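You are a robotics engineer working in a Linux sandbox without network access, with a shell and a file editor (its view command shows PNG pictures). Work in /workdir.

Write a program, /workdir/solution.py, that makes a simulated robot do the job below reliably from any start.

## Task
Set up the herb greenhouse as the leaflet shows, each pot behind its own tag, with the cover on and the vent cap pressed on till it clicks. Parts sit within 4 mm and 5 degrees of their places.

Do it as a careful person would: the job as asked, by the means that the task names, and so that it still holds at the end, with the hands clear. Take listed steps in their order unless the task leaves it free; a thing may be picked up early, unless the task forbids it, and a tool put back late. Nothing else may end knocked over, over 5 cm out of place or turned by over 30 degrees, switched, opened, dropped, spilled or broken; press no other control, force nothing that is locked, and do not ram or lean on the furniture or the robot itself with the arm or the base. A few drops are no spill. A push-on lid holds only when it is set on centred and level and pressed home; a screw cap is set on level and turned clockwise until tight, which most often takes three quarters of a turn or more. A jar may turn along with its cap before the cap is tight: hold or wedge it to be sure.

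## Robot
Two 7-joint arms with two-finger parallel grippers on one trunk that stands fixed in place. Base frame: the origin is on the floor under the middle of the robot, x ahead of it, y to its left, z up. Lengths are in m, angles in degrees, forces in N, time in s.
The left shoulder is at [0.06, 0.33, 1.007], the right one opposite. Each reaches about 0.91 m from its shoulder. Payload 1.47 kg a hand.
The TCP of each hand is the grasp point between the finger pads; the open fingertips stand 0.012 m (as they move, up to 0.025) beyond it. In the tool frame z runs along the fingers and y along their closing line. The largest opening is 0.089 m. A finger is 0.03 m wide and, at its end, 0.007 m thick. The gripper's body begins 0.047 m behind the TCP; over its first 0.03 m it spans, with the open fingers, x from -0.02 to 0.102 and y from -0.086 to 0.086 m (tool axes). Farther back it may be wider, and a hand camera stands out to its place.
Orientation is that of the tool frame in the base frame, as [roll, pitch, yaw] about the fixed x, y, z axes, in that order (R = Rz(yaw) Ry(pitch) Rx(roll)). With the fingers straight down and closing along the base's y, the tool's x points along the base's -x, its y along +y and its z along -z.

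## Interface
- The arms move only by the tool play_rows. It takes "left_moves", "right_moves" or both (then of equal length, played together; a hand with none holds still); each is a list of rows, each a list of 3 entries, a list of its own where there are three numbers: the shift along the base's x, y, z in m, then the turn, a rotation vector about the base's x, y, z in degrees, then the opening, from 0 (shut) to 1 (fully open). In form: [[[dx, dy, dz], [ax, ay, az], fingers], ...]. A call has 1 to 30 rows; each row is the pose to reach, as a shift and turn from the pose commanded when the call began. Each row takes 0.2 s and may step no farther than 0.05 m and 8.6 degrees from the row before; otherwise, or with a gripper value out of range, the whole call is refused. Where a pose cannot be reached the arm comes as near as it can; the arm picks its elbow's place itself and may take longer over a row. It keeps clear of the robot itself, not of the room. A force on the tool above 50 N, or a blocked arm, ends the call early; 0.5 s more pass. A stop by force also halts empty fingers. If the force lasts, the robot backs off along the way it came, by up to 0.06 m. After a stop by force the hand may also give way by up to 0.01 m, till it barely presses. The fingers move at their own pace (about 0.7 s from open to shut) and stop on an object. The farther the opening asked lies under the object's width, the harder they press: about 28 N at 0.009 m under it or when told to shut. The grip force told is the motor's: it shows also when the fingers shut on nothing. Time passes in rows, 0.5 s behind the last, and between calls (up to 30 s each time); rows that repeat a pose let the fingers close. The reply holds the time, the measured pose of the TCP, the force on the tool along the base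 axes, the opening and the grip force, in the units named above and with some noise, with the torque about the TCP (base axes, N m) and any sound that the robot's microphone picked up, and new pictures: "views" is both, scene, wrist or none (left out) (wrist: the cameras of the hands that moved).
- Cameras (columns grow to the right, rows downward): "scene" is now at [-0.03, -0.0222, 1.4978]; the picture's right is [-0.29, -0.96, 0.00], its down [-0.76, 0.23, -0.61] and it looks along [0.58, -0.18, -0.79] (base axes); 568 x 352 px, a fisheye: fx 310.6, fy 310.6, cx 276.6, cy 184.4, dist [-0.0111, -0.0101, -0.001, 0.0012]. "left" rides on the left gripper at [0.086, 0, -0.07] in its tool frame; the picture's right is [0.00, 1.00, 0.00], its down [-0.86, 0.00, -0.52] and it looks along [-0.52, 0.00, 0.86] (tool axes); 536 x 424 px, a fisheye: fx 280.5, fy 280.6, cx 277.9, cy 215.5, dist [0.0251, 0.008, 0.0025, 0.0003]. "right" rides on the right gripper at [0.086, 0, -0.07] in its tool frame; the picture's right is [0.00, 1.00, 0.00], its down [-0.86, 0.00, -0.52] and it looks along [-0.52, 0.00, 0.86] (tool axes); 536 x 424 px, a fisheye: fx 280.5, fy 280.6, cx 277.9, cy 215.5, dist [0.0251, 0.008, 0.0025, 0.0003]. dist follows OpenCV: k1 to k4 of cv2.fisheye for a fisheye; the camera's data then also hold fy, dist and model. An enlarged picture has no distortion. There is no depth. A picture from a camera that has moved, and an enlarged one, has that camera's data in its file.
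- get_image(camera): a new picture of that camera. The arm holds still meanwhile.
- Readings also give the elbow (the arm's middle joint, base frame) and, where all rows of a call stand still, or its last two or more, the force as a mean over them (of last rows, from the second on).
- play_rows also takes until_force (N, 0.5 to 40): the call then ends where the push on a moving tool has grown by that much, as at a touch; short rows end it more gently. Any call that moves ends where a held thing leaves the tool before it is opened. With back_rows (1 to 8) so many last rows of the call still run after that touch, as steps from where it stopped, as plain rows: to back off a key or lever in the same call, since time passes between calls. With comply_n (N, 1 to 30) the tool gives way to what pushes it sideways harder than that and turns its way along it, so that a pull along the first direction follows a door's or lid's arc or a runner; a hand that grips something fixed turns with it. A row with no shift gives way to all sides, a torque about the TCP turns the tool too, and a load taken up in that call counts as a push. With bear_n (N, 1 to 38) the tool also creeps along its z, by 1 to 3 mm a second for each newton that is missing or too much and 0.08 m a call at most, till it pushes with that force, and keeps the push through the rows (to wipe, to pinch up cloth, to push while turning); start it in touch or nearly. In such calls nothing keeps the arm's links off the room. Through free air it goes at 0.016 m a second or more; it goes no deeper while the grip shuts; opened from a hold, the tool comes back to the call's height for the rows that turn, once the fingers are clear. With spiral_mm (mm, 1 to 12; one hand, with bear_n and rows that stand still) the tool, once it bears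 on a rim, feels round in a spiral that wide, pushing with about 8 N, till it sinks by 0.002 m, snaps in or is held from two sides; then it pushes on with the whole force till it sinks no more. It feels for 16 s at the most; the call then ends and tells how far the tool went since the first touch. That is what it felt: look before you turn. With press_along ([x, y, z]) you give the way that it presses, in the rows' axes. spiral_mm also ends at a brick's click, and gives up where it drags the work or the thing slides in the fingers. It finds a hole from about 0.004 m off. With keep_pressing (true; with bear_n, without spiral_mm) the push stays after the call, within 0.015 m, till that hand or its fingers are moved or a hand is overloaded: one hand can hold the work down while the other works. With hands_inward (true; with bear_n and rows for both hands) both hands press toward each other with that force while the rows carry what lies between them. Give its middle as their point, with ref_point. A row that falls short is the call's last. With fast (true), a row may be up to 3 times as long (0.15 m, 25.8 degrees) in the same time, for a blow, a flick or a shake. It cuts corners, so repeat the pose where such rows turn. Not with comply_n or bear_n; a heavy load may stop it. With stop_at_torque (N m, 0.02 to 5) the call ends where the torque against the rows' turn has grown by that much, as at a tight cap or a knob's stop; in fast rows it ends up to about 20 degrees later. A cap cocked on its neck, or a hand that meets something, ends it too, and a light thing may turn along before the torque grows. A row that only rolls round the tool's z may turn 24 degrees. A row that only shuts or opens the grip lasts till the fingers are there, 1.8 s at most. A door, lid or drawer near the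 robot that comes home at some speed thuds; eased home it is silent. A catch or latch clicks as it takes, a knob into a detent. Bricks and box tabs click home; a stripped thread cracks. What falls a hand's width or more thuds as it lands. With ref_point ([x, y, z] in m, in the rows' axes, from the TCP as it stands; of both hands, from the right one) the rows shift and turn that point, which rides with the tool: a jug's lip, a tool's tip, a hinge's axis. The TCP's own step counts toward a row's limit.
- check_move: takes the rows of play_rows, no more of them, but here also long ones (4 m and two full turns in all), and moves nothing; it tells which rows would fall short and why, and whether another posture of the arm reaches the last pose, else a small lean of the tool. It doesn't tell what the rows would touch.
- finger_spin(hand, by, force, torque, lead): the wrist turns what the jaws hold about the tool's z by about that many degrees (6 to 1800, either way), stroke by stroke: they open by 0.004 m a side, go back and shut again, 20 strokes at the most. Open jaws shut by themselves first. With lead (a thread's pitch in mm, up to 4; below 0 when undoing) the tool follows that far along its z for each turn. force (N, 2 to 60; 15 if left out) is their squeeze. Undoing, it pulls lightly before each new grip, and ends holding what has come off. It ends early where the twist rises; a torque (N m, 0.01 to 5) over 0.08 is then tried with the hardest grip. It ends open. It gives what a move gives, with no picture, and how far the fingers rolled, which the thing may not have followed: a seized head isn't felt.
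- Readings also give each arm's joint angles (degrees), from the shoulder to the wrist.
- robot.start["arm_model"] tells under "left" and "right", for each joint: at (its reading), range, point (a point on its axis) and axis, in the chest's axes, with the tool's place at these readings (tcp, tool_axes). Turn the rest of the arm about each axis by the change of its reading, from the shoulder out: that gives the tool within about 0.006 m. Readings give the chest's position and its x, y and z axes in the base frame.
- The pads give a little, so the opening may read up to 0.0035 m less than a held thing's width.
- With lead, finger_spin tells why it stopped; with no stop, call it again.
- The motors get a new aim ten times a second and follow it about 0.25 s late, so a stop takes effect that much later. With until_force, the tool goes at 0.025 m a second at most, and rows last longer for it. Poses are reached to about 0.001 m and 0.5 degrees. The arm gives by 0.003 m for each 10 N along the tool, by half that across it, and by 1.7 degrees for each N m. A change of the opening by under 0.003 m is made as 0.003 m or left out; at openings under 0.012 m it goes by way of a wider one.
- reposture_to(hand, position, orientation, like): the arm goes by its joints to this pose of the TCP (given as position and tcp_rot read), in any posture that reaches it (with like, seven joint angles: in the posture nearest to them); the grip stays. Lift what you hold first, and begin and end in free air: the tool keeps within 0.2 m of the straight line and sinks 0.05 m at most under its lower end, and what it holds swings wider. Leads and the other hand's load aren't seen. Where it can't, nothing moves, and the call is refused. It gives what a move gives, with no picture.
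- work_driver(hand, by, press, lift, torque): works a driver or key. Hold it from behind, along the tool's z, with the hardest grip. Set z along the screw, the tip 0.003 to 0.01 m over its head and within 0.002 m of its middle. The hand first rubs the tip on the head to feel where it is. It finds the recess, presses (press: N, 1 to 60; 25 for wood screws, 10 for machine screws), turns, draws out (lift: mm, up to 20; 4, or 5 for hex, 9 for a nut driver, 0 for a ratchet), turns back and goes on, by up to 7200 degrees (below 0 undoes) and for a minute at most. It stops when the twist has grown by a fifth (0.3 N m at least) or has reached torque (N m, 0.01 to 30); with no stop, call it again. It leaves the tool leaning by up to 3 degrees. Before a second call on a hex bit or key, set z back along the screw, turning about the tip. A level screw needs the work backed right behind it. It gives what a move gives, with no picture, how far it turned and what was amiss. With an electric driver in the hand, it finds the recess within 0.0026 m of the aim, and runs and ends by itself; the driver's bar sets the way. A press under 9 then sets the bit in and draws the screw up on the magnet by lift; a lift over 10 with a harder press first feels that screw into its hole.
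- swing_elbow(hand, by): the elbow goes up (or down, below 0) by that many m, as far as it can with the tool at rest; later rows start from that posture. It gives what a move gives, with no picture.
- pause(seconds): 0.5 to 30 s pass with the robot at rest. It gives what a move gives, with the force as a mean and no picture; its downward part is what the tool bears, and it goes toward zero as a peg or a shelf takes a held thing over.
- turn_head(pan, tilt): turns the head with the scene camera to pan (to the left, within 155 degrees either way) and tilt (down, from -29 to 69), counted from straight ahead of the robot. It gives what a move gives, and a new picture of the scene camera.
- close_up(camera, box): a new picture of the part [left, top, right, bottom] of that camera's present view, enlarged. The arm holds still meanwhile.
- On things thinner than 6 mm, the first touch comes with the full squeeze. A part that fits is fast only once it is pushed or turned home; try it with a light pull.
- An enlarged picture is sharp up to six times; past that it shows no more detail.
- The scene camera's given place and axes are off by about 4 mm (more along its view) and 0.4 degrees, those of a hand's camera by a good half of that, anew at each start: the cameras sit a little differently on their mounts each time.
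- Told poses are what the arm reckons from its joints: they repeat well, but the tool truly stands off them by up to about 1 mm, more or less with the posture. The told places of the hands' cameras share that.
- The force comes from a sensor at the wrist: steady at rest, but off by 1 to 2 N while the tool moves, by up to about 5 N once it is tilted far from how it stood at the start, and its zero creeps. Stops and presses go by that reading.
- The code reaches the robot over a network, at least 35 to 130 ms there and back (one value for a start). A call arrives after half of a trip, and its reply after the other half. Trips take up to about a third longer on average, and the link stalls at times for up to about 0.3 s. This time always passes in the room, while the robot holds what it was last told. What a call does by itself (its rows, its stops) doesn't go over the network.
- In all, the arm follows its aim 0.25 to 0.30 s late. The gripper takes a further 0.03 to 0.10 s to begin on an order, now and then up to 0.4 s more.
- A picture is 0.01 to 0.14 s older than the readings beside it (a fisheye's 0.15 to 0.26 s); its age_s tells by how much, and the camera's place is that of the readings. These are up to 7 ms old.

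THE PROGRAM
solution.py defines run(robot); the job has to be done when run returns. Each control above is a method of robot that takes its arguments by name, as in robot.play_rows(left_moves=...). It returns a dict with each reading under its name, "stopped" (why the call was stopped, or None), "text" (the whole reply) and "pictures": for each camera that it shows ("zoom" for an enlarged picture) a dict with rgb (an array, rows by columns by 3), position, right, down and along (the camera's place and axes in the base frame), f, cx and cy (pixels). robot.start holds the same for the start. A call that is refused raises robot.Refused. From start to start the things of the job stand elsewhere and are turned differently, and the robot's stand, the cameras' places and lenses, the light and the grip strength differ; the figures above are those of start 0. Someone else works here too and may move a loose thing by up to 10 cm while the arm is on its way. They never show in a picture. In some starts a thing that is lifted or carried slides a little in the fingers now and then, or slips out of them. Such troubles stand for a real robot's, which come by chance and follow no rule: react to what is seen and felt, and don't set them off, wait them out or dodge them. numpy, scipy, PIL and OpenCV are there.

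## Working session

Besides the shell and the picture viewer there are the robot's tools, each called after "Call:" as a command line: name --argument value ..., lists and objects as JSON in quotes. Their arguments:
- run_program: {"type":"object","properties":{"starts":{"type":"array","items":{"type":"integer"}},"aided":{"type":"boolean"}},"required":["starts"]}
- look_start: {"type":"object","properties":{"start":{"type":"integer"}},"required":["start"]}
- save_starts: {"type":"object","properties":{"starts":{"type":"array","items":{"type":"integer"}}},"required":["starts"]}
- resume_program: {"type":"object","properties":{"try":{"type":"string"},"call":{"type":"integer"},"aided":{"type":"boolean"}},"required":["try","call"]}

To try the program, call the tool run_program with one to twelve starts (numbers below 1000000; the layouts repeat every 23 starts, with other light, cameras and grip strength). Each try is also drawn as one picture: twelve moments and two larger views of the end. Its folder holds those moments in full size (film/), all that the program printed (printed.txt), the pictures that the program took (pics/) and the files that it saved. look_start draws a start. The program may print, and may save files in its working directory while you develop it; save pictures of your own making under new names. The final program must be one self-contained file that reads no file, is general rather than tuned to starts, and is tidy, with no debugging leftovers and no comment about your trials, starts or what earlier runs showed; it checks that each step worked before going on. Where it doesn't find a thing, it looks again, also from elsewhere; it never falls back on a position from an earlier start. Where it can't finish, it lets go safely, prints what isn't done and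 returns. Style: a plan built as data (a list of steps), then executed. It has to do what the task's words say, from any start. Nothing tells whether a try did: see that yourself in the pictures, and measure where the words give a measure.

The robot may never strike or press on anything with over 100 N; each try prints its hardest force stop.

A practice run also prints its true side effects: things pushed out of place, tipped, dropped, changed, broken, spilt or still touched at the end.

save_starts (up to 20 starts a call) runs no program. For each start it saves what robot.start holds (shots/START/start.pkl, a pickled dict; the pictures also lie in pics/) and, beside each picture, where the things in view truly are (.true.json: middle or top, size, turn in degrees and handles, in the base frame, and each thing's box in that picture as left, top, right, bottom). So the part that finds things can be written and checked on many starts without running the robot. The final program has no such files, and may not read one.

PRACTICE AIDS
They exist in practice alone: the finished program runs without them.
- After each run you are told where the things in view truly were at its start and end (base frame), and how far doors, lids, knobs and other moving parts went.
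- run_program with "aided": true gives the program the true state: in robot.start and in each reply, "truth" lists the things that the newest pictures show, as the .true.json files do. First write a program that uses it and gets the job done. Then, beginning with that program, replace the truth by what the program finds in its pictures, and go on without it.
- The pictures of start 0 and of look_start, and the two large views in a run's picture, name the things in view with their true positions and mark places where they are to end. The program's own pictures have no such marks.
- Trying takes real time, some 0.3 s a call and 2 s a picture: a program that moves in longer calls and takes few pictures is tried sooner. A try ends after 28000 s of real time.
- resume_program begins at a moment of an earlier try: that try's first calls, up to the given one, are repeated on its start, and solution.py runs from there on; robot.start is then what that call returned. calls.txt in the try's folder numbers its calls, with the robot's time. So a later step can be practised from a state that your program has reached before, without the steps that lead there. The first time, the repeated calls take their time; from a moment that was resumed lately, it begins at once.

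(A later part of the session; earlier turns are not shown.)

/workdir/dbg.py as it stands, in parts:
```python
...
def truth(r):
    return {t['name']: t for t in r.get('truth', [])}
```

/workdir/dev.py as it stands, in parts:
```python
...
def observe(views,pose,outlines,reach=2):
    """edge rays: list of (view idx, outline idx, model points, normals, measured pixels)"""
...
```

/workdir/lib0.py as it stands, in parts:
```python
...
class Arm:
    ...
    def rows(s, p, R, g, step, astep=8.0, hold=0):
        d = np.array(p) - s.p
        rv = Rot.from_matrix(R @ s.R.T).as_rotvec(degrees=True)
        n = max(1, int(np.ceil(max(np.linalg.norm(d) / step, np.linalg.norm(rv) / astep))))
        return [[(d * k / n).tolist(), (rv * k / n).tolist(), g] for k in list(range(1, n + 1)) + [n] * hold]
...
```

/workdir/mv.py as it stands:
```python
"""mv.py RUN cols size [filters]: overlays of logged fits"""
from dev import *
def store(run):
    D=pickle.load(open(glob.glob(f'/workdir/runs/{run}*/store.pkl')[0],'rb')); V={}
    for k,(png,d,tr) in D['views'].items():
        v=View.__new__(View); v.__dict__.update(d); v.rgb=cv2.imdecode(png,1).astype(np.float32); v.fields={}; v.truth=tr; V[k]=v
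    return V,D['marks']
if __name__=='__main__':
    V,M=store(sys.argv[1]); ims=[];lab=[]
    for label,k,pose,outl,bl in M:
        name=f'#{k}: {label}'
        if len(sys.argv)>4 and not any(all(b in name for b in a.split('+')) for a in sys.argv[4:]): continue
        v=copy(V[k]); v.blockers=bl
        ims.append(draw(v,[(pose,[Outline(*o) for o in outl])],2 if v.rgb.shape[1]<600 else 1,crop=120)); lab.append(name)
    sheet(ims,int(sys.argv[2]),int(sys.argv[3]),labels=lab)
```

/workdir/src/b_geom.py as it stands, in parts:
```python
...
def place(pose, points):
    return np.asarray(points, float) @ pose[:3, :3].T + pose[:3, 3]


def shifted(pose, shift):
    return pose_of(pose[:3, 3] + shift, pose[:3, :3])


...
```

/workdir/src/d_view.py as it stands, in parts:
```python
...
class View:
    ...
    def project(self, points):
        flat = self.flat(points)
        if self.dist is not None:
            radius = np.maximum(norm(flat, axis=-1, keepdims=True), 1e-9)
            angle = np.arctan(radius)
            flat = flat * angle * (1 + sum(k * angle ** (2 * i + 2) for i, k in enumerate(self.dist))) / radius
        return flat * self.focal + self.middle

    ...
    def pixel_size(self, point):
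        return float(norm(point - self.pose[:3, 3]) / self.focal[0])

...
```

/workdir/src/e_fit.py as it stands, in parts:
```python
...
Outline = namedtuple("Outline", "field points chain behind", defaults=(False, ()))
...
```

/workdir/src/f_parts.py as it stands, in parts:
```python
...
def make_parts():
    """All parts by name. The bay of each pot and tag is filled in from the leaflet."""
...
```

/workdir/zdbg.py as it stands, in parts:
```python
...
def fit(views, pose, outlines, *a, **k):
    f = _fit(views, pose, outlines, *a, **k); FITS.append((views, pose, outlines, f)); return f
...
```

View /workdir/runs/020_start0/film.png

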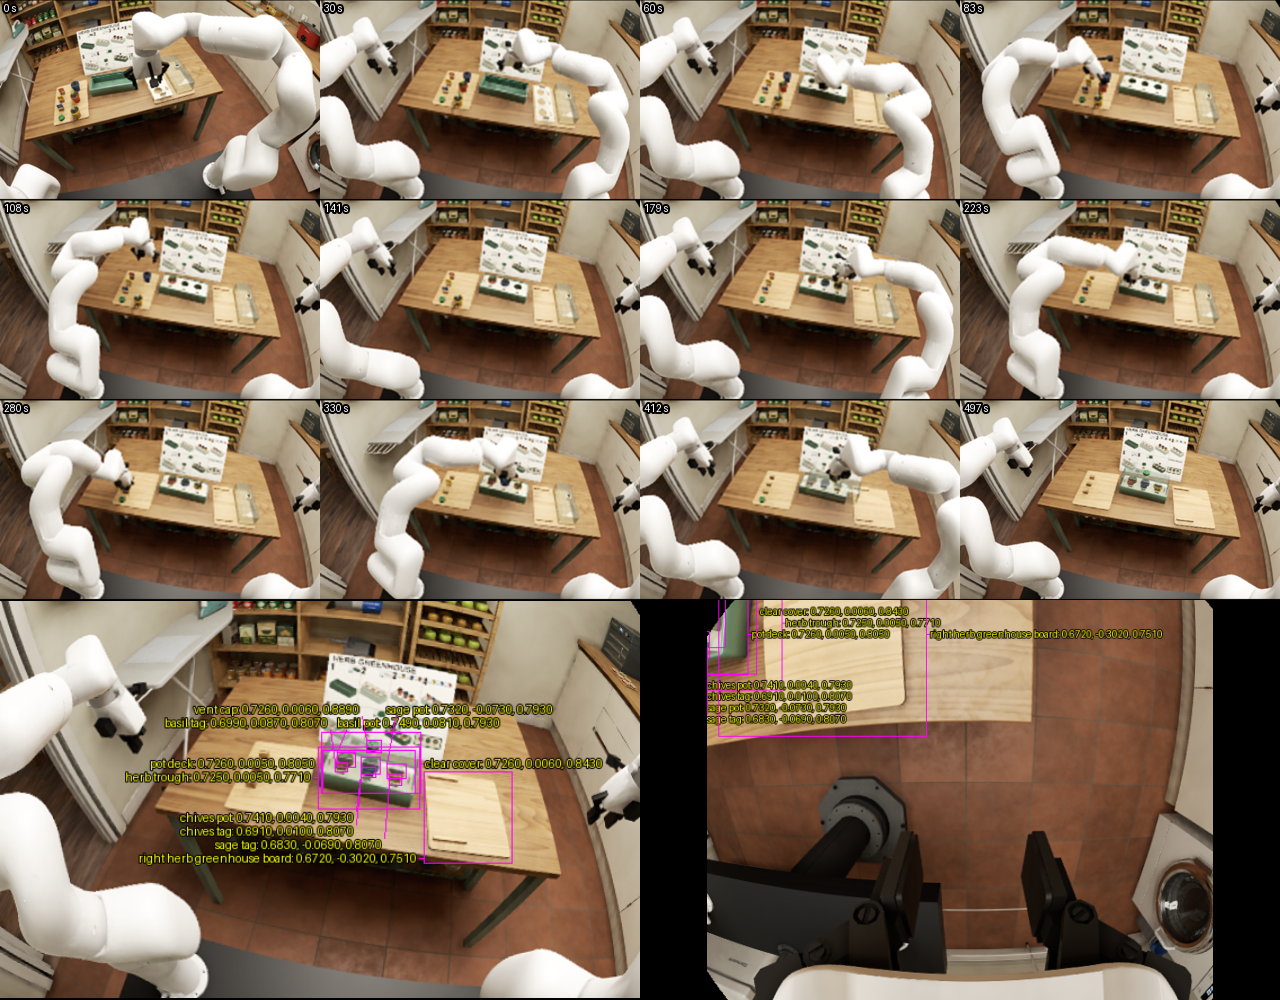

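```bash
cd /workdir; grep -v '\] *\. ' runs/020_start0/log.txt | sed -n '41,400p' | cut -c1-190 | sed 's/  */ /g'
```

```text
[ 9 24.5] === PUT deck
[ 9 24.5] grip left cost 24.43 (180, 15, 0)
[ 9 24.5] grip right cost 0.21 (0, 20, 0)
[ 11 30.2] calibrate 0.92 [ 0.1 -1.2 -2. 0.1 -0. 0. ]
[ 11 30.2] search trough 1.00 [725.3 4.9 739.8] y-6.2 t0.0 | err [ 0.3 -0.1 -0.2] yaw -0.2 true tilt 0
[ 13 33.4] calibrate 0.93 [-0. -1.2 -2. 0.1 0. 0. ]
[ 13 33.4] search deck 1.00 [ 669. -237.4 765.6] y92.3 t0.0 | err [ 0. -0.4 0.6] yaw 0.3 true tilt 0
[ 13 33.4] grip right cost 0.15 (0, 25, 0)
[ 19 47.1] take deck sup 0.99 seen 0.98 moved [-0.1 -0.5 -0.2 -0.2 0.1 0.1] | err [ -0.1 0.2 -29.6] yaw -0.6 true tilt 0
[ 19 47.1] check sup 1.00 seen 0.97
[ 21 53.4] load(1) deck sup 0.99 seen 0.96 moved [-0.1 0.1 0.1 0. -0. 0.1] | err [0.2 0.2 0.8] yaw -0.4 true tilt 0
[ 21 53.4] trough trough sup 0.56 seen 0.21 moved [-0. -0.3 0. 0. 0. -0. ] | err [ 0.2 -0.4 -0.2] yaw -0.2 true tilt 0
[ 24 57.2] load(1) deck sup 0.98 seen 0.96 moved [-0. -0. -0.1 0. -0. 0. ] | err [ 0.1 -0.7 0.2] yaw -0.3 true tilt 0
[ 25 60.3] let go deck over seat [ 0.7 0.1 -0.2]
[ 28 63.4] seated deck sup 0.97 seen 1.00 moved [ 0.7 -0.1 -1. -0.1 0.3 -0. ] | err [-0. -0.1 -0.2] yaw -0.2 true tilt 0
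[ 28 63.4] === PUT basil pot
[ 28 63.4] grip left cost 0.16 (300, 25, 15)
[ 28 63.4] grip right cost 1.87 (45, 35, 15)
[ 32 76.0] calibrate 1.00 [-1.4 -1.5 -1.1 0.1 0. -0. ]
[ 32 76.0] search trough 1.00 [726. 5.9 739.7] y-6.1 t0.0 | err [ 1. 0.9 -0.3] yaw -0.1 true tilt 0
[ 34 79.1] search basil pot 0.96 [674.5 240.7 748.1] y0.0 t0.0 | err [-0.5 0.7 -1.9] yaw 0.0 true tilt 0
[ 34 79.1] grip left cost 0.16 (300, 25, 15)
[ 40 90.7] take basil pot sup 0.92 seen 1.00 moved [ 0.8 -0. 2.4 -0.3 -0.4 0. ] | err [ -0. 0.9 -28.6] yaw 0.0 true tilt 0
[ 40 90.7] check sup 1.00 seen 1.00
[ 42 94.0] load(1) basil pot sup 0.96 seen 0.81 moved [ 0. -0.1 -0.5 -0.1 -0. 0. ] | err [-0.2 1. 0. ] yaw 0.0 true tilt 0
[ 42 94.0] trough trough sup 0.98 seen 0.74 moved [-0.5 0.4 0. 0. 0. -0. ] | err [ 0.5 1.3 -0.3] yaw -0.2 true tilt 0
[ 42 94.0] seat deck sup 1.00 seen 1.00 moved [-0.4 0.3 0. 0. 0. 0. ] | err [ 22.6 77.1 -41.3] yaw -0.2 true tilt 0
[ 45 97.1] load(1) basil pot sup 0.87 seen 0.84 moved [-0.3 0.3 0.4 0.4 0.1 -0. ] | err [-0. 1.3 -0.1] yaw 0.0 true tilt 1
[ 45 97.1] seat deck sup 1.00 seen 0.31 moved [-0.3 0.1 0. 0. 0. 0. ] | err [ 22.3 77.2 -41.3] yaw -0.2 true tilt 0
[ 46 101.8] let go basil pot over seat [ 0.2 -0.3 6. ]
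[ 49 104.9] seated basil pot sup 1.00 seen 1.00 moved [ 0.2 -1. 2.3 -0.2 -0.2 -0. ] | err [-0.4 0.3 0. ] yaw 0.0 true tilt 0
[ 49 104.9] === PUT chives pot
[ 49 104.9] grip left cost 0.01 (15, 25, 0)
[ 49 104.9] grip right cost 6.30 (45, 40, 315)
[ 51 108.3] search chives pot 1.00 [764. 240.8 747.4] y0.0 t0.0 | err [-1. 0.8 -2.6] yaw 0.0 true tilt 0
[ 51 108.3] grip left cost 0.02 (15, 25, 0)
[ 57 118.7] take chives pot sup 0.88 seen 1.00 moved [ 0.9 -0.7 2.7 -0.1 -0.3 0. ] | err [ -0.2 0.2 -28.9] yaw 0.0 true tilt 0
[ 57 118.7] check sup 0.97 seen 1.00
[ 59 123.5] load(1) chives pot sup 0.99 seen 0.80 moved [-1. 0. -1.5 0.1 0.9 -0. ] | err [-0.6 0.1 -0.8] yaw 0.0 true tilt 0
[ 59 123.5] trough trough sup 0.96 seen 0.72 moved [ 0. -0.7 0. 0. 0. 0. ] | err [ 0.6 0.5 -0.3] yaw -0.1 true tilt 0
[ 59 123.5] seat deck sup 0.94 seen 1.00 moved [-0. -0.1 0. 0. 0. 0. ] | err [ 14.2 -0.5 -41.3] yaw -0.2 true tilt 0
[ 62 126.9] load(1) chives pot sup 0.91 seen 0.82 moved [ 1. -0.1 1.2 0.1 -0.9 0. ] | err [-0.6 0.3 0.6] yaw 0.0 true tilt 1
[ 62 126.9] seat deck sup 1.00 seen 0.25 moved [-0.3 -0.5 0. 0. 0. 0. ] | err [ 13.9 -1. -41.3] yaw -0.2 true tilt 0
[ 63 131.7] let go chives pot over seat [ 0.4 -0.1 6.5]
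[ 66 134.9] seated chives pot sup 0.96 seen 1.00 moved [ 0.3 -0.2 2.4 -0. -0.1 -0. ] | err [-0.7 0.4 0.1] yaw 0.0 true tilt 0
[ 66 134.9] === PUT sage pot
[ 66 134.9] grip left cost 0.71 (285, 30, 15)
[ 66 134.9] grip right cost 0.13 (45, 25, 0)
[ 70 147.6] search trough 1.00 [725.2 5.3 739.3] y-6.2 t0.0 | err [ 0.2 0.3 -0.7] yaw -0.2 true tilt 0
[ 72 151.1] search sage pot 0.82 [564.7 239.3 751.8] y0.0 t0.0 | err [-0.3 0.3 1.8] yaw 0.0 true tilt 0
[ 72 151.1] grip right cost 0.13 (45, 25, 0)
[ 78 161.4] take sage pot sup 0.86 seen 1.00 moved [ 0.3 -0.3 -1.9 0.7 -0.3 0. ] | err [ -0.1 -0.6 -30.1] yaw 0.0 true tilt 0
[ 78 161.4] check sup 0.98 seen 1.00
[ 80 167.5] load(1) sage pot sup 0.98 seen 0.78 moved [ 0.1 -0.3 -0.7 -0.4 -0. -0. ] | err [ 0.1 -0.6 -0.5] yaw 0.0 true tilt 1
[ 80 167.5] trough trough sup 0.99 seen 0.76 moved [ 0. -0.2 0. 0. 0. -0. ] | err [ 0.2 0.1 -0.7] yaw -0.2 true tilt 0
[ 80 167.5] seat deck sup 1.00 seen 1.00 moved [-0. -0.3 0. 0. 0. 0. ] | err [ 5.3 -79.1 -41.7] yaw -0.2 true tilt 0
[ 83 170.6] load(1) sage pot sup 0.94 seen 0.82 moved [-0. -0.3 0.5 -0.1 0.2 0. ] | err [-0.8 -1.2 0.1] yaw 0.0 true tilt 0
[ 83 170.6] seat deck sup 0.92 seen 0.31 moved [ 0. -0.3 0. 0. 0. 0. ] | err [ 5.3 -79.4 -41.7] yaw -0.2 true tilt 0
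[ 84 175.5] let go sage pot over seat [0.7 0.4 6.4]
[ 87 178.7] seated sage pot sup 0.99 seen 1.00 moved [ 0.5 0.6 2.6 0.2 -0.3 0. ] | err [-0.4 -0.6 -0.1] yaw 0.0 true tilt 0
[ 87 178.7] === PUT basil tag
[ 87 178.7] grip left cost 0.09 (0, 25, 0)
[ 87 178.7] grip right cost 25.41 (0, 40, 0)
[ 91 190.6] search trough 1.00 [725.9 5.9 740. ] y-6.2 t0.0 | err [ 0.9 0.9 -0. ] yaw -0.2 true tilt 0
[ 93 194.5] search basil tag 0.83 [764.7 340.8 745.2] y0.4 t0.0 | err [-1.3 0.8 -5.4] yaw 0.4 true tilt 1
[ 93 194.5] grip left cost 0.10 (0, 20, 0)
[ 99 204.5] take basil tag sup 0.88 seen 0.86 moved [-1.1 -0.5 3.2 -0.1 2. -0.4] | err [ -0.5 0.4 -31.2] yaw 0.0 true tilt 2
[ 99 204.5] check sup 1.00 seen 0.87
[101 209.3] load(1) basil tag sup 0.94 seen 0.54 moved [ 0.2 0.5 -0. 0.3 -0.2 0.4] | err [-0.9 0.9 -2.5] yaw 0.4 true tilt 1
[101 209.3] trough trough sup 0.94 seen 0.90 moved [-0.1 0.3 0. 0. 0. 0. ] | err [ 0.7 1.1 -0. ] yaw -0.2 true tilt 0
[101 209.3] seat deck sup 1.00 seen 1.00 moved [0.2 0.4 0. 0. 0. 0. ] | err [-26.8 82.7 -10.5] yaw -0.2 true tilt 0
[104 212.2] load(1) basil tag sup 0.97 seen 0.60 moved [-0.4 -0.2 -1. 0.4 -0.7 -0.4] | err [-1.6 0.9 -3.5] yaw -0.4 true tilt 1
[104 212.2] seat deck sup 1.00 seen 0.76 moved [-0.5 -0.6 0. 0. 0. 0. ] | err [-27.3 82.1 -10.5] yaw -0.2 true tilt 0
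[106 213.9] load(1) basil tag sup 0.94 seen 0.60 moved [ 0. -0.1 -0.2 -0.3 -0.2 0.3] | err [-1.3 0.5 -3.2] yaw -0.1 true tilt 0
[106 213.9] seat deck sup 0.84 seen 0.59 moved [-0.2 -0.1 0. 0. 0. 0. ] | err [-27.5 82. -10.5] yaw -0.2 true tilt 0
[110 219.1] load(1) basil tag sup 0.99 seen 0.60 moved [ 0.1 0.1 0.9 0.3 0.5 -0.3] | err [-0.8 1. -2.9] yaw -0.4 true tilt 0
[110 219.1] seat deck sup 1.00 seen 1.00 moved [0.2 0.3 0. 0. 0. 0. ] | err [-27.3 82.3 -10.5] yaw -0.2 true tilt 0
[112 220.8] load(1) basil tag sup 0.98 seen 0.60 moved [-0.2 -0.1 -0.7 -0.2 -0.3 0.2] | err [-1.5 0.7 -2.8] yaw -0.1 true tilt 0
[112 220.8] seat deck sup 0.85 seen 0.69 moved [-0.2 0.1 0. 0. 0. 0. ] | err [-27.5 82.4 -10.5] yaw -0.2 true tilt 0
[116 226.4] load(1) basil tag sup 0.98 seen 0.60 moved [-0. 0.1 0.2 0.2 0.2 -0.3] | err [-1.7 0.1 -3.7] yaw -0.5 true tilt 0
[116 226.4] seat deck sup 1.00 seen 0.78 moved [ 0.3 -0.4 0. 0. 0. 0. ] | err [-27.2 82. -10.5] yaw -0.2 true tilt 0
[118 228.1] load(1) basil tag sup 0.91 seen 0.61 moved [ 0.1 -0.1 -0.4 -0.3 -0.3 0.2] | err [-1.3 0.8 -3.1] yaw -0.2 true tilt 0
[118 228.1] seat deck sup 0.90 seen 0.57 moved [-0. 0.1 0. 0. 0. 0. ] | err [-27.2 82.1 -10.5] yaw -0.2 true tilt 0
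[122 233.1] load(1) basil tag sup 0.95 seen 0.60 moved [-0.1 0.1 0.7 0.3 0.5 -0.2] | err [-1.5 0.7 -2.6] yaw -0.4 true tilt 0
[122 233.1] seat deck sup 1.00 seen 1.00 moved [-0.3 -0.1 0. 0. 0. 0. ] | err [-27.5 82. -10.5] yaw -0.2 true tilt 0
[124 234.8] load(1) basil tag sup 0.99 seen 0.61 moved [-0.1 -0. -0.5 -0.1 -0.2 0.2] | err [-1.6 0.6 -3.3] yaw -0.2 true tilt 0
[124 234.8] seat deck sup 1.00 seen 0.71 moved [0.3 0. 0. 0. 0. 0. ] | err [-27.2 82. -10.5] yaw -0.2 true tilt 0
[128 239.9] load(1) basil tag sup 0.95 seen 0.60 moved [ 0.1 0. 0.5 0.2 0.2 -0.3] | err [-1.8 0.6 -3.1] yaw -0.5 true tilt 0
[128 239.9] seat deck sup 1.00 seen 1.00 moved [-0.2 0.1 0. 0. 0. 0. ] | err [-27.5 82.1 -10.5] yaw -0.2 true tilt 0
[130 241.5] load(1) basil tag sup 0.92 seen 0.61 moved [ 0.1 -0.1 -0.4 -0.2 -0.3 0.3] | err [-1.4 0.3 -3.1] yaw 0.4 true tilt 0
[130 241.5] seat deck sup 0.88 seen 0.60 moved [0.3 0.1 0. 0. 0. 0. ] | err [-27.2 82.2 -10.5] yaw -0.2 true tilt 0
[134 246.5] load(1) basil tag sup 0.96 seen 0.60 moved [-0. 0. 0.5 0.2 0.3 -0.3] | err [-1.7 0.1 -2.8] yaw -0.5 true tilt 1
[134 246.5] seat deck sup 1.00 seen 1.00 moved [-0.1 -0.4 0. 0. 0. 0. ] | err [-27.3 81.8 -10.5] yaw -0.2 true tilt 0
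[136 248.2] load(1) basil tag sup 0.94 seen 0.61 moved [-0.1 -0.1 -1. -0.4 -0.4 0.3] | err [-1.7 0.6 -3.6] yaw -0.1 true tilt 0
[136 248.2] seat deck sup 0.86 seen 0.60 moved [0.1 0.2 0. 0. 0. 0. ] | err [-27.2 82. -10.5] yaw -0.2 true tilt 0
[140 253.7] load(1) basil tag sup 0.99 seen 0.61 moved [-0. 0. 0.4 0.2 0.3 -0.1] | err [-1.4 -0. -3.9] yaw 0.7 true tilt 1
[140 253.7] seat deck sup 1.00 seen 0.67 moved [ 0.1 -0.1 0. 0. 0. 0. ] | err [-27.1 81.9 -10.5] yaw -0.2 true tilt 0
[142 255.3] load(1) basil tag sup 0.90 seen 0.61 moved [ 0.1 -0. -0.2 -0.2 -0.2 0.1] | err [-1.2 0.5 -3.3] yaw 0.8 true tilt 0
[142 255.3] seat deck sup 0.90 seen 0.56 moved [-0.3 -0.1 0. 0. 0. 0. ] | err [-27.4 81.8 -10.5] yaw -0.2 true tilt 0
[146 260.4] load(1) basil tag sup 0.96 seen 0.60 moved [-0. 0.1 1. 0.3 0.6 -0.4] | err [-1. 0.2 -2.2] yaw 0.3 true tilt 0
[146 260.4] seat deck sup 1.00 seen 1.00 moved [-0. -0. 0. 0. 0. 0.] | err [-27.4 81.8 -10.5] yaw -0.2 true tilt 0
[148 262.1] load(1) basil tag sup 0.99 seen 0.61 moved [-0.2 -0. -0.8 -0.2 -0.2 0.3] | err [-1.6 0.9 -3.2] yaw 0.1 true tilt 0
[148 262.1] seat deck sup 1.00 seen 0.74 moved [0. 0. 0. 0. 0. 0.] | err [-27.4 81.9 -10.5] yaw -0.2 true tilt 0
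[149 265.7] let go basil tag over seat [-0.5 0.5 -2.8]
[152 269.1] seated basil tag sup 0.99 seen 0.87 moved [-0.2 0.2 -2.3 0. 0.5 0.1] | err [-0.4 0.1 -2.4] yaw -0.1 true tilt 0
[152 269.1] === PUT chives tag
[152 269.1] grip left cost 0.27 (0, 15, 0)
[152 269.1] grip right cost 10.01 (0, 40, 0)
[154 272.3] search chives tag 0.73 [634.1 340.2 744.1] y0.3 t0.0 | err [-1.9 0.2 -6.5] yaw 0.3 true tilt 1
[154 272.3] grip left cost 0.28 (0, 15, 0)
[160 282.0] take chives tag sup 0.91 seen 0.86 moved [-1.2 -0.1 4.7 -0. 2.9 -0.3] | err [ -1.8 1.1 -31.8] yaw 0.0 true tilt 1
[160 282.0] check sup 1.00 seen 0.87
[162 287.5] load(13) chives tag sup 0.82 seen 0.55 moved [-2.9 0.1 -2. 0.4 4.7 0.3] | err [-1.5 0.5 -4.1] yaw 0.3 true tilt 2
[162 287.5] trough trough sup 0.97 seen 0.90 moved [ 0.1 -0.2 0. 0. 0. 0. ] | err [ 0.6 0.3 -0. ] yaw -0.2 true tilt 0
[162 287.5] seat deck sup 0.89 seen 1.00 moved [0.3 0.2 0. 0. 0. 0. ] | err [-35.5 4.6 -10.5] yaw -0.2 true tilt 0
[165 290.5] load(1) chives tag sup 0.98 seen 0.62 moved [ 0.2 -0.4 -1.4 -0.7 -1.9 0. ] | err [-2. 0.3 -4.1] yaw 0.0 true tilt 2
[165 290.5] seat deck sup 1.00 seen 0.78 moved [-0.1 -0.2 0. 0. 0. 0. ] | err [-35.6 4.4 -10.5] yaw -0.2 true tilt 0
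[167 292.1] load(1) chives tag sup 0.97 seen 0.62 moved [-0.1 -0. -0.3 -0.1 -0.2 0. ] | err [-2.4 0.5 -3.9] yaw 0.5 true tilt 0
[167 292.1] seat deck sup 1.00 seen 0.70 moved [ 0. -0.2 0. 0. 0. 0. ] | err [-35.6 4.2 -10.5] yaw -0.2 true tilt 0
[171 297.3] load(1) chives tag sup 0.97 seen 0.62 moved [-0. -0. 0.3 0. 0.2 0.1] | err [-2.2 0.5 -3.2] yaw -0.1 true tilt 1
[171 297.3] seat deck sup 1.00 seen 1.00 moved [-0. -0.2 0. 0. 0. 0. ] | err [-35.6 4. -10.5] yaw -0.2 true tilt 0
[173 298.9] load(1) chives tag sup 0.97 seen 0.62 moved [ 0.2 -0. -0. -0. -0.2 -0.1] | err [-1.3 0.7 -4. ] yaw -0.2 true tilt 0
[173 298.9] seat deck sup 0.84 seen 0.62 moved [0.2 0.4 0. 0. 0. 0. ] | err [-35.3 4.4 -10.5] yaw -0.2 true tilt 0
[177 304.1] load(1) chives tag sup 0.97 seen 0.62 moved [-0.2 0. -0. 0. 0.3 0.1] | err [-2. 0.2 -3.4] yaw -0.2 true tilt 0
[177 304.1] seat deck sup 1.00 seen 1.00 moved [-0.4 -0. 0. 0. 0. 0. ] | err [-35.8 4.4 -10.5] yaw -0.2 true tilt 0
[179 305.7] load(1) chives tag sup 0.98 seen 0.62 moved [ 0.3 -0. 0.1 -0.1 -0.2 0.1] | err [-1.6 -0.1 -3.6] yaw -0.1 true tilt 0
[179 305.7] seat deck sup 0.85 seen 0.60 moved [ 0.3 -0. 0. 0. 0. 0. ] | err [-35.5 4.3 -10.5] yaw -0.2 true tilt 0
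[183 310.9] load(1) chives tag sup 0.98 seen 0.62 moved [-0.3 0. -0.1 0. 0.3 -0. ] | err [-1.7 0.5 -3.2] yaw -0.2 true tilt 0
[183 310.9] seat deck sup 1.00 seen 1.00 moved [-0.1 -0.2 0. 0. 0. 0. ] | err [-35.5 4.2 -10.5] yaw -0.2 true tilt 0
[185 312.5] load(1) chives tag sup 0.97 seen 0.62 moved [-0. 0. -0.5 -0. -0.3 -0.1] | err [-2.2 0.5 -4. ] yaw -0.2 true tilt 0
[185 312.5] seat deck sup 1.00 seen 0.67 moved [ 0.2 -0. 0. 0. 0. 0. ] | err [-35.3 4.1 -10.5] yaw -0.2 true tilt 0
[189 317.6] load(1) chives tag sup 0.98 seen 0.62 moved [ 0. -0. 0.6 0. 0.4 0.1] | err [-1.7 0.4 -3.8] yaw -0.2 true tilt 1
[189 317.6] seat deck sup 1.00 seen 1.00 moved [-0.2 -0. 0. 0. 0. 0. ] | err [-35.6 4.1 -10.5] yaw -0.2 true tilt 0
[191 319.3] load(1) chives tag sup 0.97 seen 0.62 moved [ 0.1 -0. -0.3 -0.1 -0.3 -0.1] | err [-1.5 0.2 -3.9] yaw -0.3 true tilt 0
[191 319.3] seat deck sup 0.85 seen 0.65 moved [ 0.1 -0.1 0. 0. 0. 0. ] | err [-35.4 4. -10.5] yaw -0.2 true tilt 0
[195 324.3] load(1) chives tag sup 0.98 seen 0.62 moved [-0.1 0. 0.2 0.1 0.2 0. ] | err [-1.8 0.5 -3.7] yaw -0.2 true tilt 1
[195 324.3] seat deck sup 1.00 seen 1.00 moved [-0. 0.3 0. 0. 0. 0. ] | err [-35.5 4.3 -10.5] yaw -0.2 true tilt 0
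[197 326.0] load(1) chives tag sup 0.97 seen 0.62 moved [ 0.2 -0. 0. -0. -0.1 -0.1] | err [-1.3 0.3 -3.1] yaw -0.3 true tilt 0
[197 326.0] seat deck sup 0.86 seen 0.62 moved [0.1 0.1 0. 0. 0. 0. ] | err [-35.3 4.4 -10.5] yaw -0.2 true tilt 0
[201 331.0] load(1) chives tag sup 0.98 seen 0.62 moved [-0.2 0. 0. -0. 0.2 -0. ] | err [-1.6 0.4 -3.6] yaw 0.1 true tilt 1
[201 331.0] seat deck sup 1.00 seen 1.00 moved [-0.1 -0. 0. 0. 0. 0. ] | err [-35.5 4.3 -10.5] yaw -0.2 true tilt 0
[203 332.6] load(1) chives tag sup 0.96 seen 0.62 moved [ 0.3 -0. 0. -0.1 -0.3 0.2] | err [-2. 0.1 -3.7] yaw -0.1 true tilt 0
[203 332.6] seat deck sup 0.88 seen 0.58 moved [0. 0.2 0. 0. 0. 0. ] | err [-35.4 4.5 -10.5] yaw -0.2 true tilt 0
[207 337.8] load(1) chives tag sup 0.98 seen 0.62 moved [-0.3 0.1 -0.2 0.1 0.2 -0.2] | err [-1.9 0.3 -3.4] yaw -0.3 true tilt 1
[207 337.8] seat deck sup 1.00 seen 1.00 moved [ 0. -0.3 0. 0. 0. 0. ] | err [-35.4 4.2 -10.5] yaw -0.2 true tilt 0
[209 339.4] load(1) chives tag sup 0.98 seen 0.63 moved [ 0.3 -0. -2.8 0.1 0. -0.1] | err [-2. 0.1 -3.6] yaw -0.4 true tilt 0
[209 339.4] seat deck sup 1.00 seen 0.66 moved [ 0. -0.1 0. 0. 0. 0. ] | err [-35.4 4.1 -10.5] yaw -0.2 true tilt 0
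[210 343.1] let go chives tag over seat [-1. 0.7 -3. ]
[213 346.2] seated chives tag sup 1.00 seen 0.87 moved [-0.8 0.9 -2.1 0.1 0.4 -0.3] | err [-1.1 -0. -2.2] yaw -0.5 true tilt 0
[213 346.2] === PUT sage tag
[213 346.2] grip left cost 0.16 (0, 20, 0)
[213 346.2] grip right cost 16.55 (0, 40, 0)
[215 350.1] search sage tag 0.93 [699.5 340.5 746.5] y-0.9 t0.0 | err [-1.5 0.5 -4.1] yaw -0.9 true tilt 1
[215 350.1] grip left cost 0.18 (0, 20, 0)
[221 359.8] take sage tag sup 0.72 seen 0.84 moved [-8. -2.6 4.2 -3. 10.6 1.7] | err [ -5. 1.2 -26.4] yaw 0.6 true tilt 1
[221 359.8] check sup 0.83 seen 0.87
[223 366.0] load(7) sage tag sup 0.92 seen 0.54 moved [ 9. -0.1 2. -0.8 -10.1 -0.3] | err [-0.3 1.6 -0.1] yaw 0.8 true tilt 12
[223 366.0] trough trough sup 0.97 seen 0.84 moved [-0. 0.9 0. 0. 0. 0.1] | err [ 0.9 1.1 -0. ] yaw -0.1 true tilt 0
[223 366.0] seat deck sup 0.00 seen 0.00 moved [0. 0. 0. 0. 0. 0.] | err [-43.9 -73.4 -10.5] yaw -0.2 true tilt 0
[226 369.2] load(1) sage tag sup 0.99 seen 0.62 moved [ 0.1 0.3 -2.4 2.2 -1.7 -0.9] | err [-0.5 0.7 -2.2] yaw 0.0 true tilt 3
[226 369.2] seat deck sup 1.00 seen 0.78 moved [0.4 0.1 0. 0. 0. 0. ] | err [-43.4 -73.4 -10.5] yaw -0.2 true tilt 0
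[228 371.0] load(1) sage tag sup 0.90 seen 0.63 moved [ 0. -0. -0.5 -0. -0.4 0. ] | err [-1.2 0.4 -2.9] yaw 0.6 true tilt 0
[228 371.0] seat deck sup 0.88 seen 0.58 moved [-0. 0.1 0. 0. 0. 0. ] | err [-43.5 -73.2 -10.5] yaw -0.2 true tilt 0
[229 374.7] let go sage tag over seat [-0.5 -0.3 -2.5]
[232 377.9] seated sage tag sup 1.00 seen 0.87 moved [-0.5 0. -2. 0.1 0.6 0.2] | err [-0.7 0.8 -2.1] yaw -0.0 true tilt 0
[232 377.9] === PUT cover
[232 377.9] grip left cost 9.46 (30, 40, 0)
[232 377.9] grip right cost 0.08 (45, 25, 0)
[236 390.2] search trough 1.00 [725.2 5.3 739.1] y-6.2 t0.0 | err [ 0.2 0.3 -0.9] yaw -0.2 true tilt 0
[238 394.4] search cover 0.86 [ 673.7 -369. 748.8] y-87.8 t0.0 | err [-1.3 -1. -0.7] yaw 0.2 true tilt 0
[238 394.4] grip right cost 0.08 (30, 25, 0)
[244 406.2] take cover sup 0.85 seen 0.95 moved [-0.2 -2.4 -0.1 -2.1 0.6 0.1] | err [ 0.1 -1.6 -30.9] yaw 0.3 true tilt 0
[244 406.2] check sup 0.80 seen 0.89
[246 411.9] load(3) cover sup 0.94 seen 0.88 moved [1. 1.4 0.6 1.1 1.9 0.1] | err [-1. -0.7 -0.8] yaw -0.3 true tilt 2
[246 411.9] trough trough sup 1.00 seen 0.58 moved [-0.4 -0.6 0. 0. 0. 0. ] | err [-0.3 -0.2 -0.9] yaw -0.2 true tilt 0
[249 415.6] load(3) cover sup 0.95 seen 0.88 moved [ 3.8 0. -0. 0. 0.1 0. ] | err [-0.6 -0.6 -0.8] yaw -0.2 true tilt 0
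[250 421.2] let go cover over seat [ 0.7 1.1 -0.2]
[253 424.5] seated cover sup 0.79 seen 0.89 moved [ 1.3 -1.6 -0.6 -1.3 -0.7 -0.6] | err [-0.1 -2.2 -2. ] yaw -0.8 true tilt 0
[253 424.5] === PUT cap
[253 424.5] grip left cost 0.09 (285, 25, 30)
[253 424.5] grip right cost 1.62 (45, 35, 15)
[257 436.7] search trough 0.97 [726. 6. 739.6] y-6.2 t0.0 | err [ 1. 1. -0.4] yaw -0.2 true tilt 0
[259 441.3] search cap 1.00 [575.2 340.6 749.3] y0.0 t0.0 | err [ 0.2 0.6 -0.7] yaw 0.0 true tilt 0
[259 441.3] grip left cost 0.09 (285, 25, 30)
[265 453.6] take cap sup 0.82 seen 1.00 moved [-0.3 0.5 1.4 0.9 0.3 0. ] | err [ -0.1 1. -29.3] yaw 0.0 true tilt 0
[265 453.6] check sup 1.00 seen 1.00
[267 459.8] load(1) cap sup 0.99 seen 0.74 moved [ 0.3 -0.2 -0.8 1.5 0.2 0. ] | err [ 0.1 0.5 -0.4] yaw 0.0 true tilt 1
[267 459.8] trough trough sup 0.70 seen 0.76 moved [-0. 0.2 0. 0. 0. 0.3] | err [ 1. 1.2 -0.4] yaw 0.1 true tilt 0
[267 459.8] seat cover sup 1.00 seen 1.00 moved [-1.2 3.1 0. 0. 0. 0. ] | err [ 0.2 0.5 89.1] yaw -0.8 true tilt 0
[270 462.6] load(1) cap sup 1.00 seen 0.80 moved [-0.6 0.1 0.3 -1.1 0.3 0. ] | err [ 0.1 0.7 -0.2] yaw 0.0 true tilt 2
[270 462.6] seat cover sup 0.00 seen 0.00 moved [0. 0. 0. 0. 0. 0.] | err [ 0.2 0.5 89.1] yaw -0.8 true tilt 0
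[274 467.3] load(1) cap sup 1.00 seen 0.80 moved [-0. 0. -0. 0.1 0.2 -0. ] | err [-0.7 1.3 -0.3] yaw 0.0 true tilt 1
[274 467.3] seat cover sup 0.00 seen 0.00 moved [0. 0. 0. 0. 0. 0.] | err [-0.8 1.5 89.1] yaw -0.8 true tilt 0
[275 469.6] let go cap over seat [-0.3 -1. -0. ]
[278 472.7] seated cap sup 1.00 seen 1.00 moved [-0.5 -1. 0.7 0. 0.7 -0. ] | err [-0.3 0.5 0.3] yaw 0.0 true tilt 0
[278 472.7] === PRESS
[291 490.7] seated cap sup 0.98 seen 0.66 moved [-0.5 -0.9 -0.2 0.3 0.7 0. ] | err [-0.2 0.6 1.5] yaw 0.0 true tilt 0
[293 497.1] end; cpu 24.023549056
```

```bash
cd /workdir; grep '\] *\. ' runs/020_start0/log.txt | sed 's/  */ /g' | awk '{n=substr($1,2)+0; if($1=="[")n=$2+0; if((n>=94&&n<=150 && $0~/as much|^\[149|^\[ 9[5-9]/)||(n>=216&&n<=222)||n>=273)print}' | cut -c1-150; python3 mv.py 020 4 450 '#96:' '#104:+load' '#106:+load' '#152:' '#218:' '#223:+load' '#93:' '#228:+load'
```

```text
[ 96 197.4] . l play 1 [765.7 341.1 848.2] w 0.0565 g 0.0 F [-0.2 -0.1 0. ] [-12 41 14 86 -15 34 8] 
[ 97 201.0] . l play 14 [765.5 340.3 803.7] w 0.0565 g 0.0 F [ 0.2 -0.3 -0.5] [-11 45 13 87 -16 29 9] 
[ 98 202.8] . l play 2 [765.6 340.4 803.8] w 0.036 g 27.4 F [ 0. -0.1 -0.3] [-11 45 13 87 -16 29 9] 
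[ 99 204.5] . l play 5 [765.4 340.5 833.5] w 0.036 g 27.7 F [-0.1 -0.4 0.1] [-12 42 14 87 -15 32 8] 
[107 216.2] . l play 14 [700.1 87.3 859.8] w 0.036 g 27.6 F [-0.5 -0.2 0.6] [ 11 36 13 93 -22 33 30] stopped in row 6 (left hand): the force on the to
[113 223.4] . l play 14 [699.2 87.3 848.3] w 0.036 g 27.7 F [ 0. -0.3 -0.5] [ 12 37 12 93 -22 32 31] stopped in row 9 (left hand): the force on the to
[119 230.2] . l play 14 [701.3 87.8 859.7] w 0.036 g 27.8 F [ 0.2 -0.2 0.6] [ 12 36 12 92 -22 34 30] stopped in row 7 (left hand): the force on the to
[125 236.9] . l play 14 [700.4 87.4 859.6] w 0.036 g 27.4 F [-0.3 0.1 0.4] [ 12 36 12 93 -22 32 30] stopped in row 6 (left hand): the force on the too
[131 243.6] . l play 14 [700.9 87.8 859.5] w 0.036 g 27.5 F [-0.2 0. 0.5] [ 12 36 12 93 -21 32 30] stopped in row 7 (left hand): the force on the tool
[137 250.7] . l play 14 [699.2 86.6 849.7] w 0.036 g 27.5 F [-0.3 0.2 -0.3] [ 12 36 11 94 -22 31 30] stopped in row 9 (left hand): the force on the to
[143 257.5] . l play 14 [700.9 86.5 859.6] w 0.036 g 27.9 F [-0.1 -0.3 0.7] [ 12 36 11 93 -21 33 30] stopped in row 7 (left hand): the force on the to
[149 265.7] . l play 14 [698.9 87.5 836.1] w 0.036 g 27.5 F [-0.3 -0.2 -0.1] [ 13 37 10 94 -22 29 32] 
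[216 352.0] . l play 5 [700. 340.9 851.4] w 0.056 g 0.1 F [-0.2 -0.3 0.2] [-10 29 10 106 -8 26 3] 
[218 353.1] . l play 1 [697.5 339.7 850.8] w 0.056 g 0.1 F [-0.1 0. 0.3] [-10 28 9 106 -8 26 6] 
[219 356.6] . l play 14 [697.4 338.7 804.8] w 0.056 g 0.0 F [-0.5 0. 0.3] [ -8 33 8 107 -10 20 7] 
[220 358.1] . l play 2 [697.4 338.7 805.2] w 0.0365 g 27.8 F [-0.5 0.3 0.6] [ -8 33 8 107 -10 20 7] 
[221 359.8] . l play 5 [697.2 338.7 835.2] w 0.036 g 27.7 F [-0.2 -0.1 -0.2] [ -9 30 8 107 -9 24 6] 
[222 366.0] . l play 28 [677.8 -68.7 906.6] w 0.036 g 28.0 F [-0.1 -0.1 0. ] [ 33 40 4 79 -32 39 50] 
[273 467.3] . l play 4 [722.4 13.6 926.6] w 0.0367 g 27.6 F [-0.2 -0.3 0. ] [ 6 41 24 77 -4 40 -28] 
[275 469.6] . l play 9 [722. 11.8 913.5] w 0.0367 g 27.6 F [-0.1 -0.3 0.8] [ 6 42 24 78 -4 39 -28] stopped in row 7 (left hand): the force on the tool
[276 470.8] . l play 2 [722. 11.8 913.4] w 0.05 g 0.0 F [ 0.2 -0.1 0. ] [ 6 42 24 78 -4 39 -28] 
[277 472.7] . l play 6 [722.1 12.1 963.9] w 0.05 g 0.1 F [-0.3 0.4 0.3] [ 6 40 24 74 -3 45 -28] 
[279 474.3] . l play 2 [722.1 12.1 963.8] w 0.0 g 20.3 F [-0.3 0. 0.3] [ 6 40 24 74 -3 45 -28] 
[280 476.0] . l play 5 [728.9 2.5 935.5] w 0.0 g 20.5 F [ 0. -0.3 0.2] [ 13 50 20 57 -8 60 -24] 
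[281 477.8] . l play 9 [729.4 2.4 925.3] w 0.0 g 22.0 F [-0.1 -0.4 1.2] [ 13 50 20 58 -8 58 -24] stopped in row 6 (left hand): the force on the tool c
[282 479.1] . l play 3 [729.6 2.3 925.3] w 0.0 g 22.0 F [-0.6 0.2 3.6] [ 13 50 20 58 -8 58 -24] 
[283 480.4] . l play 3 [729.8 2.1 925.3] w 0.0 g 22.1 F [-2.1 0.9 6.6] [ 13 50 20 58 -8 58 -24] 
[284 481.6] . l play 3 [729.6 2.2 925.3] w 0.0 g 22.6 F [-0.4 0. 9.5] [ 13 50 20 59 -8 57 -24] 
[285 482.9] . l play 3 [729.6 2.2 925.2] w 0.0 g 22.1 F [-1.2 0.5 12.4] [ 13 49 20 59 -8 57 -24] 
[286 484.2] . l play 3 [729.4 2.4 925.1] w 0.0 g 22.2 F [-0.5 -0.2 14.6] [ 13 49 20 60 -8 56 -24] 
[287 485.5] . l play 3 [729.4 2.4 925.1] w 0.0 g 22.1 F [-1.6 0.1 17.4] [ 13 49 20 60 -8 56 -24] 
[288 486.8] . l play 3 [729.2 2.5 924.1] w 0.0 g 21.9 F [-3.4 0.9 19.8] [ 13 49 20 60 -8 55 -24] HEARD snap
[289 488.8] . l play 7 [729.2 2.4 925.1] w 0.0 g 20.0 F [ 0.2 0.3 -0.2] [ 13 50 20 58 -8 58 -24] 
[290 490.7] . l play 6 [728.9 2.5 975.6] w 0.0 g 20.6 F [-0.3 0.3 -0.1] [ 14 50 20 50 -8 66 -24] 
[292 496.1] . l play 23 [ 450.3 527.7 1049.7] w 0.0 g 20.4 F [-0.4 -0.3 -0.1] [-24 -15 -5 121 4 65 -30] 
[293 497.1] . l repo 0 [ 449.4 527.8 1050. ] w 0.0 g 20.6 F [-0.4 -0.1 0.3] [-27 -15 -2 122 5 65 -31] 
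```

View /workdir/tmp/m.png

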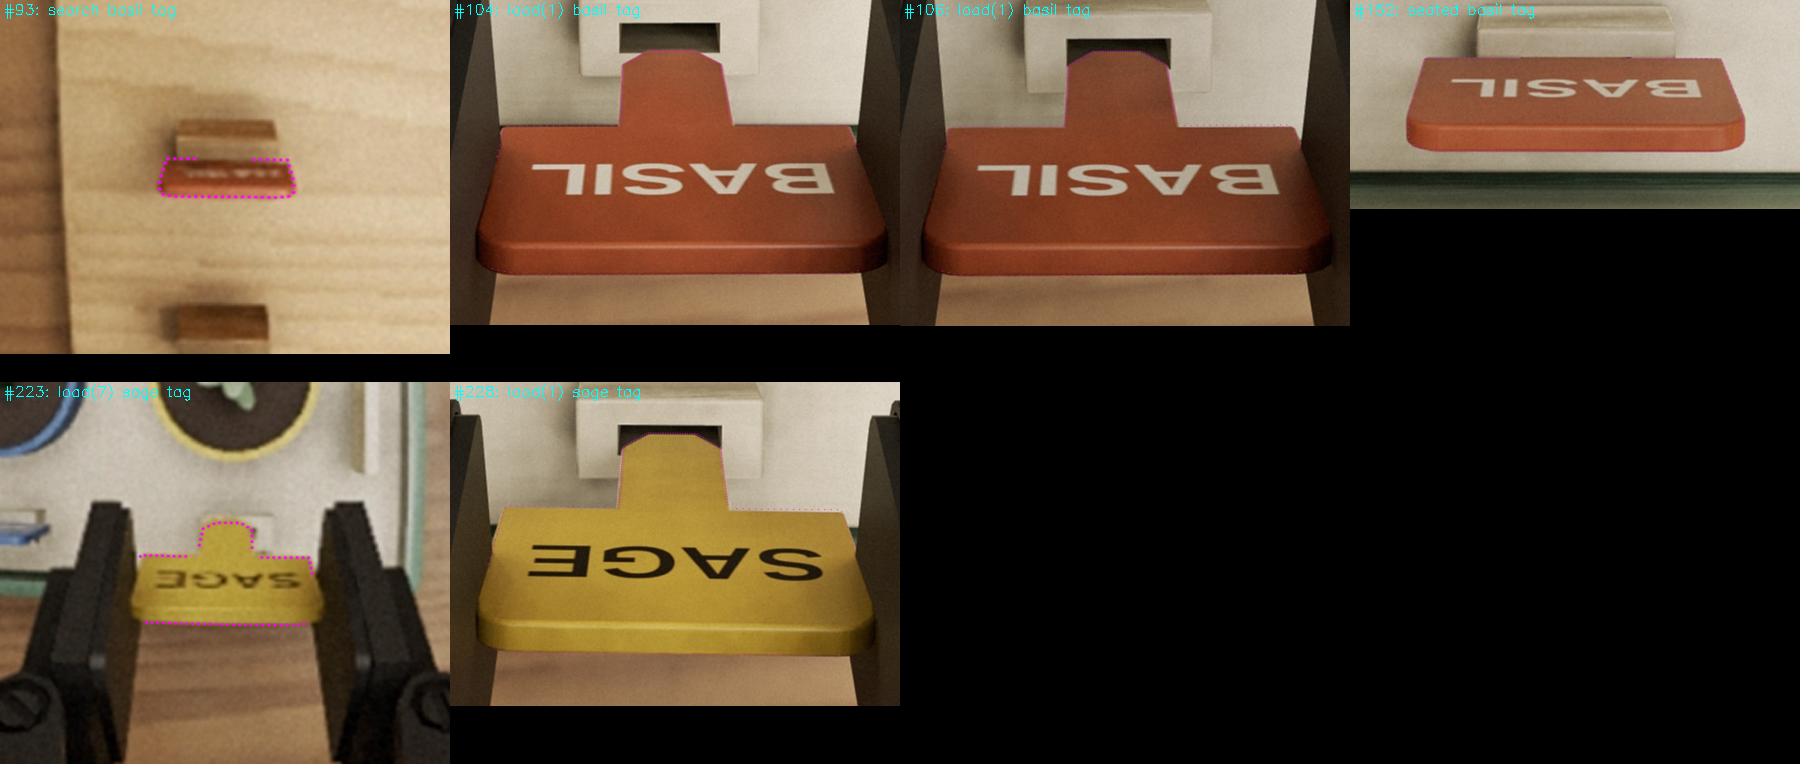

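```bash
cd /workdir; cat > t.py <<'E'
from mv import *
V,M=store('020'); P=make_parts(); rows={}
for label,k,pose,outl,bl in M:
    if 'tag' not in label or not label.startswith(('load','seated')) or V[k].dist is not None: continue
    name=' '.join(label.split()[1:]); part=P[name]; v=copy(V[k]); v.blockers=bl; t=v.truth[name]
    O=[Outline(*o) for o in outl]
    mid=place(pose,(0,0,.025)); ray=mid-v.pose[:3,3]; p0=shifted(pose,ray*(t['centre'][2]-mid[2])/ray[2])
    f=fit([v],p0,O,(0.002,0.002,0,0.5,0.3,3),(0.001,0.001,0.0007),(0,0,0.025))
    for j,i,Pm,N,px in observe([v],f.pose,O,8):
        off=((px-v.project(place(f.pose,Pm)))*N).sum(1)*np.array([v.pixel_size(w) for w in place(f.pose,Pm)])*1000
        for p,o in zip(Pm*1000,off):
            y,z=abs(p[1]),p[2]
            e='top' if z>49.9 else 'corner' if z>46.05 else 'side' if z>24.1 and y>17 else 'shoulder' if abs(z-24)<.1 else 'stem' if z>5 else 'tip' if z<0.05 else 'chamfer'
            rows.setdefault((label[:4],name,e),[]).append(o)
    rows.setdefault((label[:4],name,'~dx'),[]).append(1000*(place(f.pose,(0,0,.025))-t['centre'])[0])
for k in sorted(rows): print(k,len(rows[k]),f'{np.median(rows[k]):.2f}')
E
python3 t.py
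```

```text
('load', 'basil tag', 'chamfer') 377 -0.00
('load', 'basil tag', 'corner') 65 0.08
('load', 'basil tag', 'shoulder') 570 -0.13
('load', 'basil tag', 'side') 104 -0.22
('load', 'basil tag', 'stem') 743 -0.12
('load', 'basil tag', 'tip') 320 0.13
('load', 'basil tag', 'top') 832 -0.01
('load', 'basil tag', '~dx') 16 -0.41
('load', 'chives tag', 'chamfer') 362 0.01
('load', 'chives tag', 'corner') 82 0.12
('load', 'chives tag', 'shoulder') 545 -0.14
('load', 'chives tag', 'side') 113 -0.18
('load', 'chives tag', 'stem') 853 -0.17
('load', 'chives tag', 'tip') 304 0.12
('load', 'chives tag', 'top') 800 -0.01
('load', 'chives tag', '~dx') 16 -0.35
('load', 'sage tag', 'chamfer') 45 -0.05
('load', 'sage tag', 'corner') 10 0.08
('load', 'sage tag', 'shoulder') 70 -0.09
('load', 'sage tag', 'side') 32 -0.21
('load', 'sage tag', 'stem') 96 -0.09
('load', 'sage tag', 'tip') 41 0.08
('load', 'sage tag', 'top') 103 -0.00
('load', 'sage tag', '~dx') 2 -0.09
('seat', 'basil tag', 'corner') 14 0.05
('seat', 'basil tag', 'shoulder') 38 0.00
('seat', 'basil tag', 'side') 34 -0.17
('seat', 'basil tag', 'top') 54 -0.01
('seat', 'basil tag', '~dx') 1 0.17
('seat', 'chives tag', 'corner') 14 -0.03
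('seat', 'chives tag', 'shoulder') 36 0.00
('seat', 'chives tag', 'side') 37 -0.15
('seat', 'chives tag', 'top') 52 -0.00
('seat', 'chives tag', '~dx') 1 -0.49
('seat', 'sage tag', 'corner') 15 0.02
('seat', 'sage tag', 'shoulder') 39 0.00
('seat', 'sage tag', 'side') 33 -0.19
('seat', 'sage tag', 'top') 53 -0.01
('seat', 'sage tag', '~dx') 1 -0.25
```

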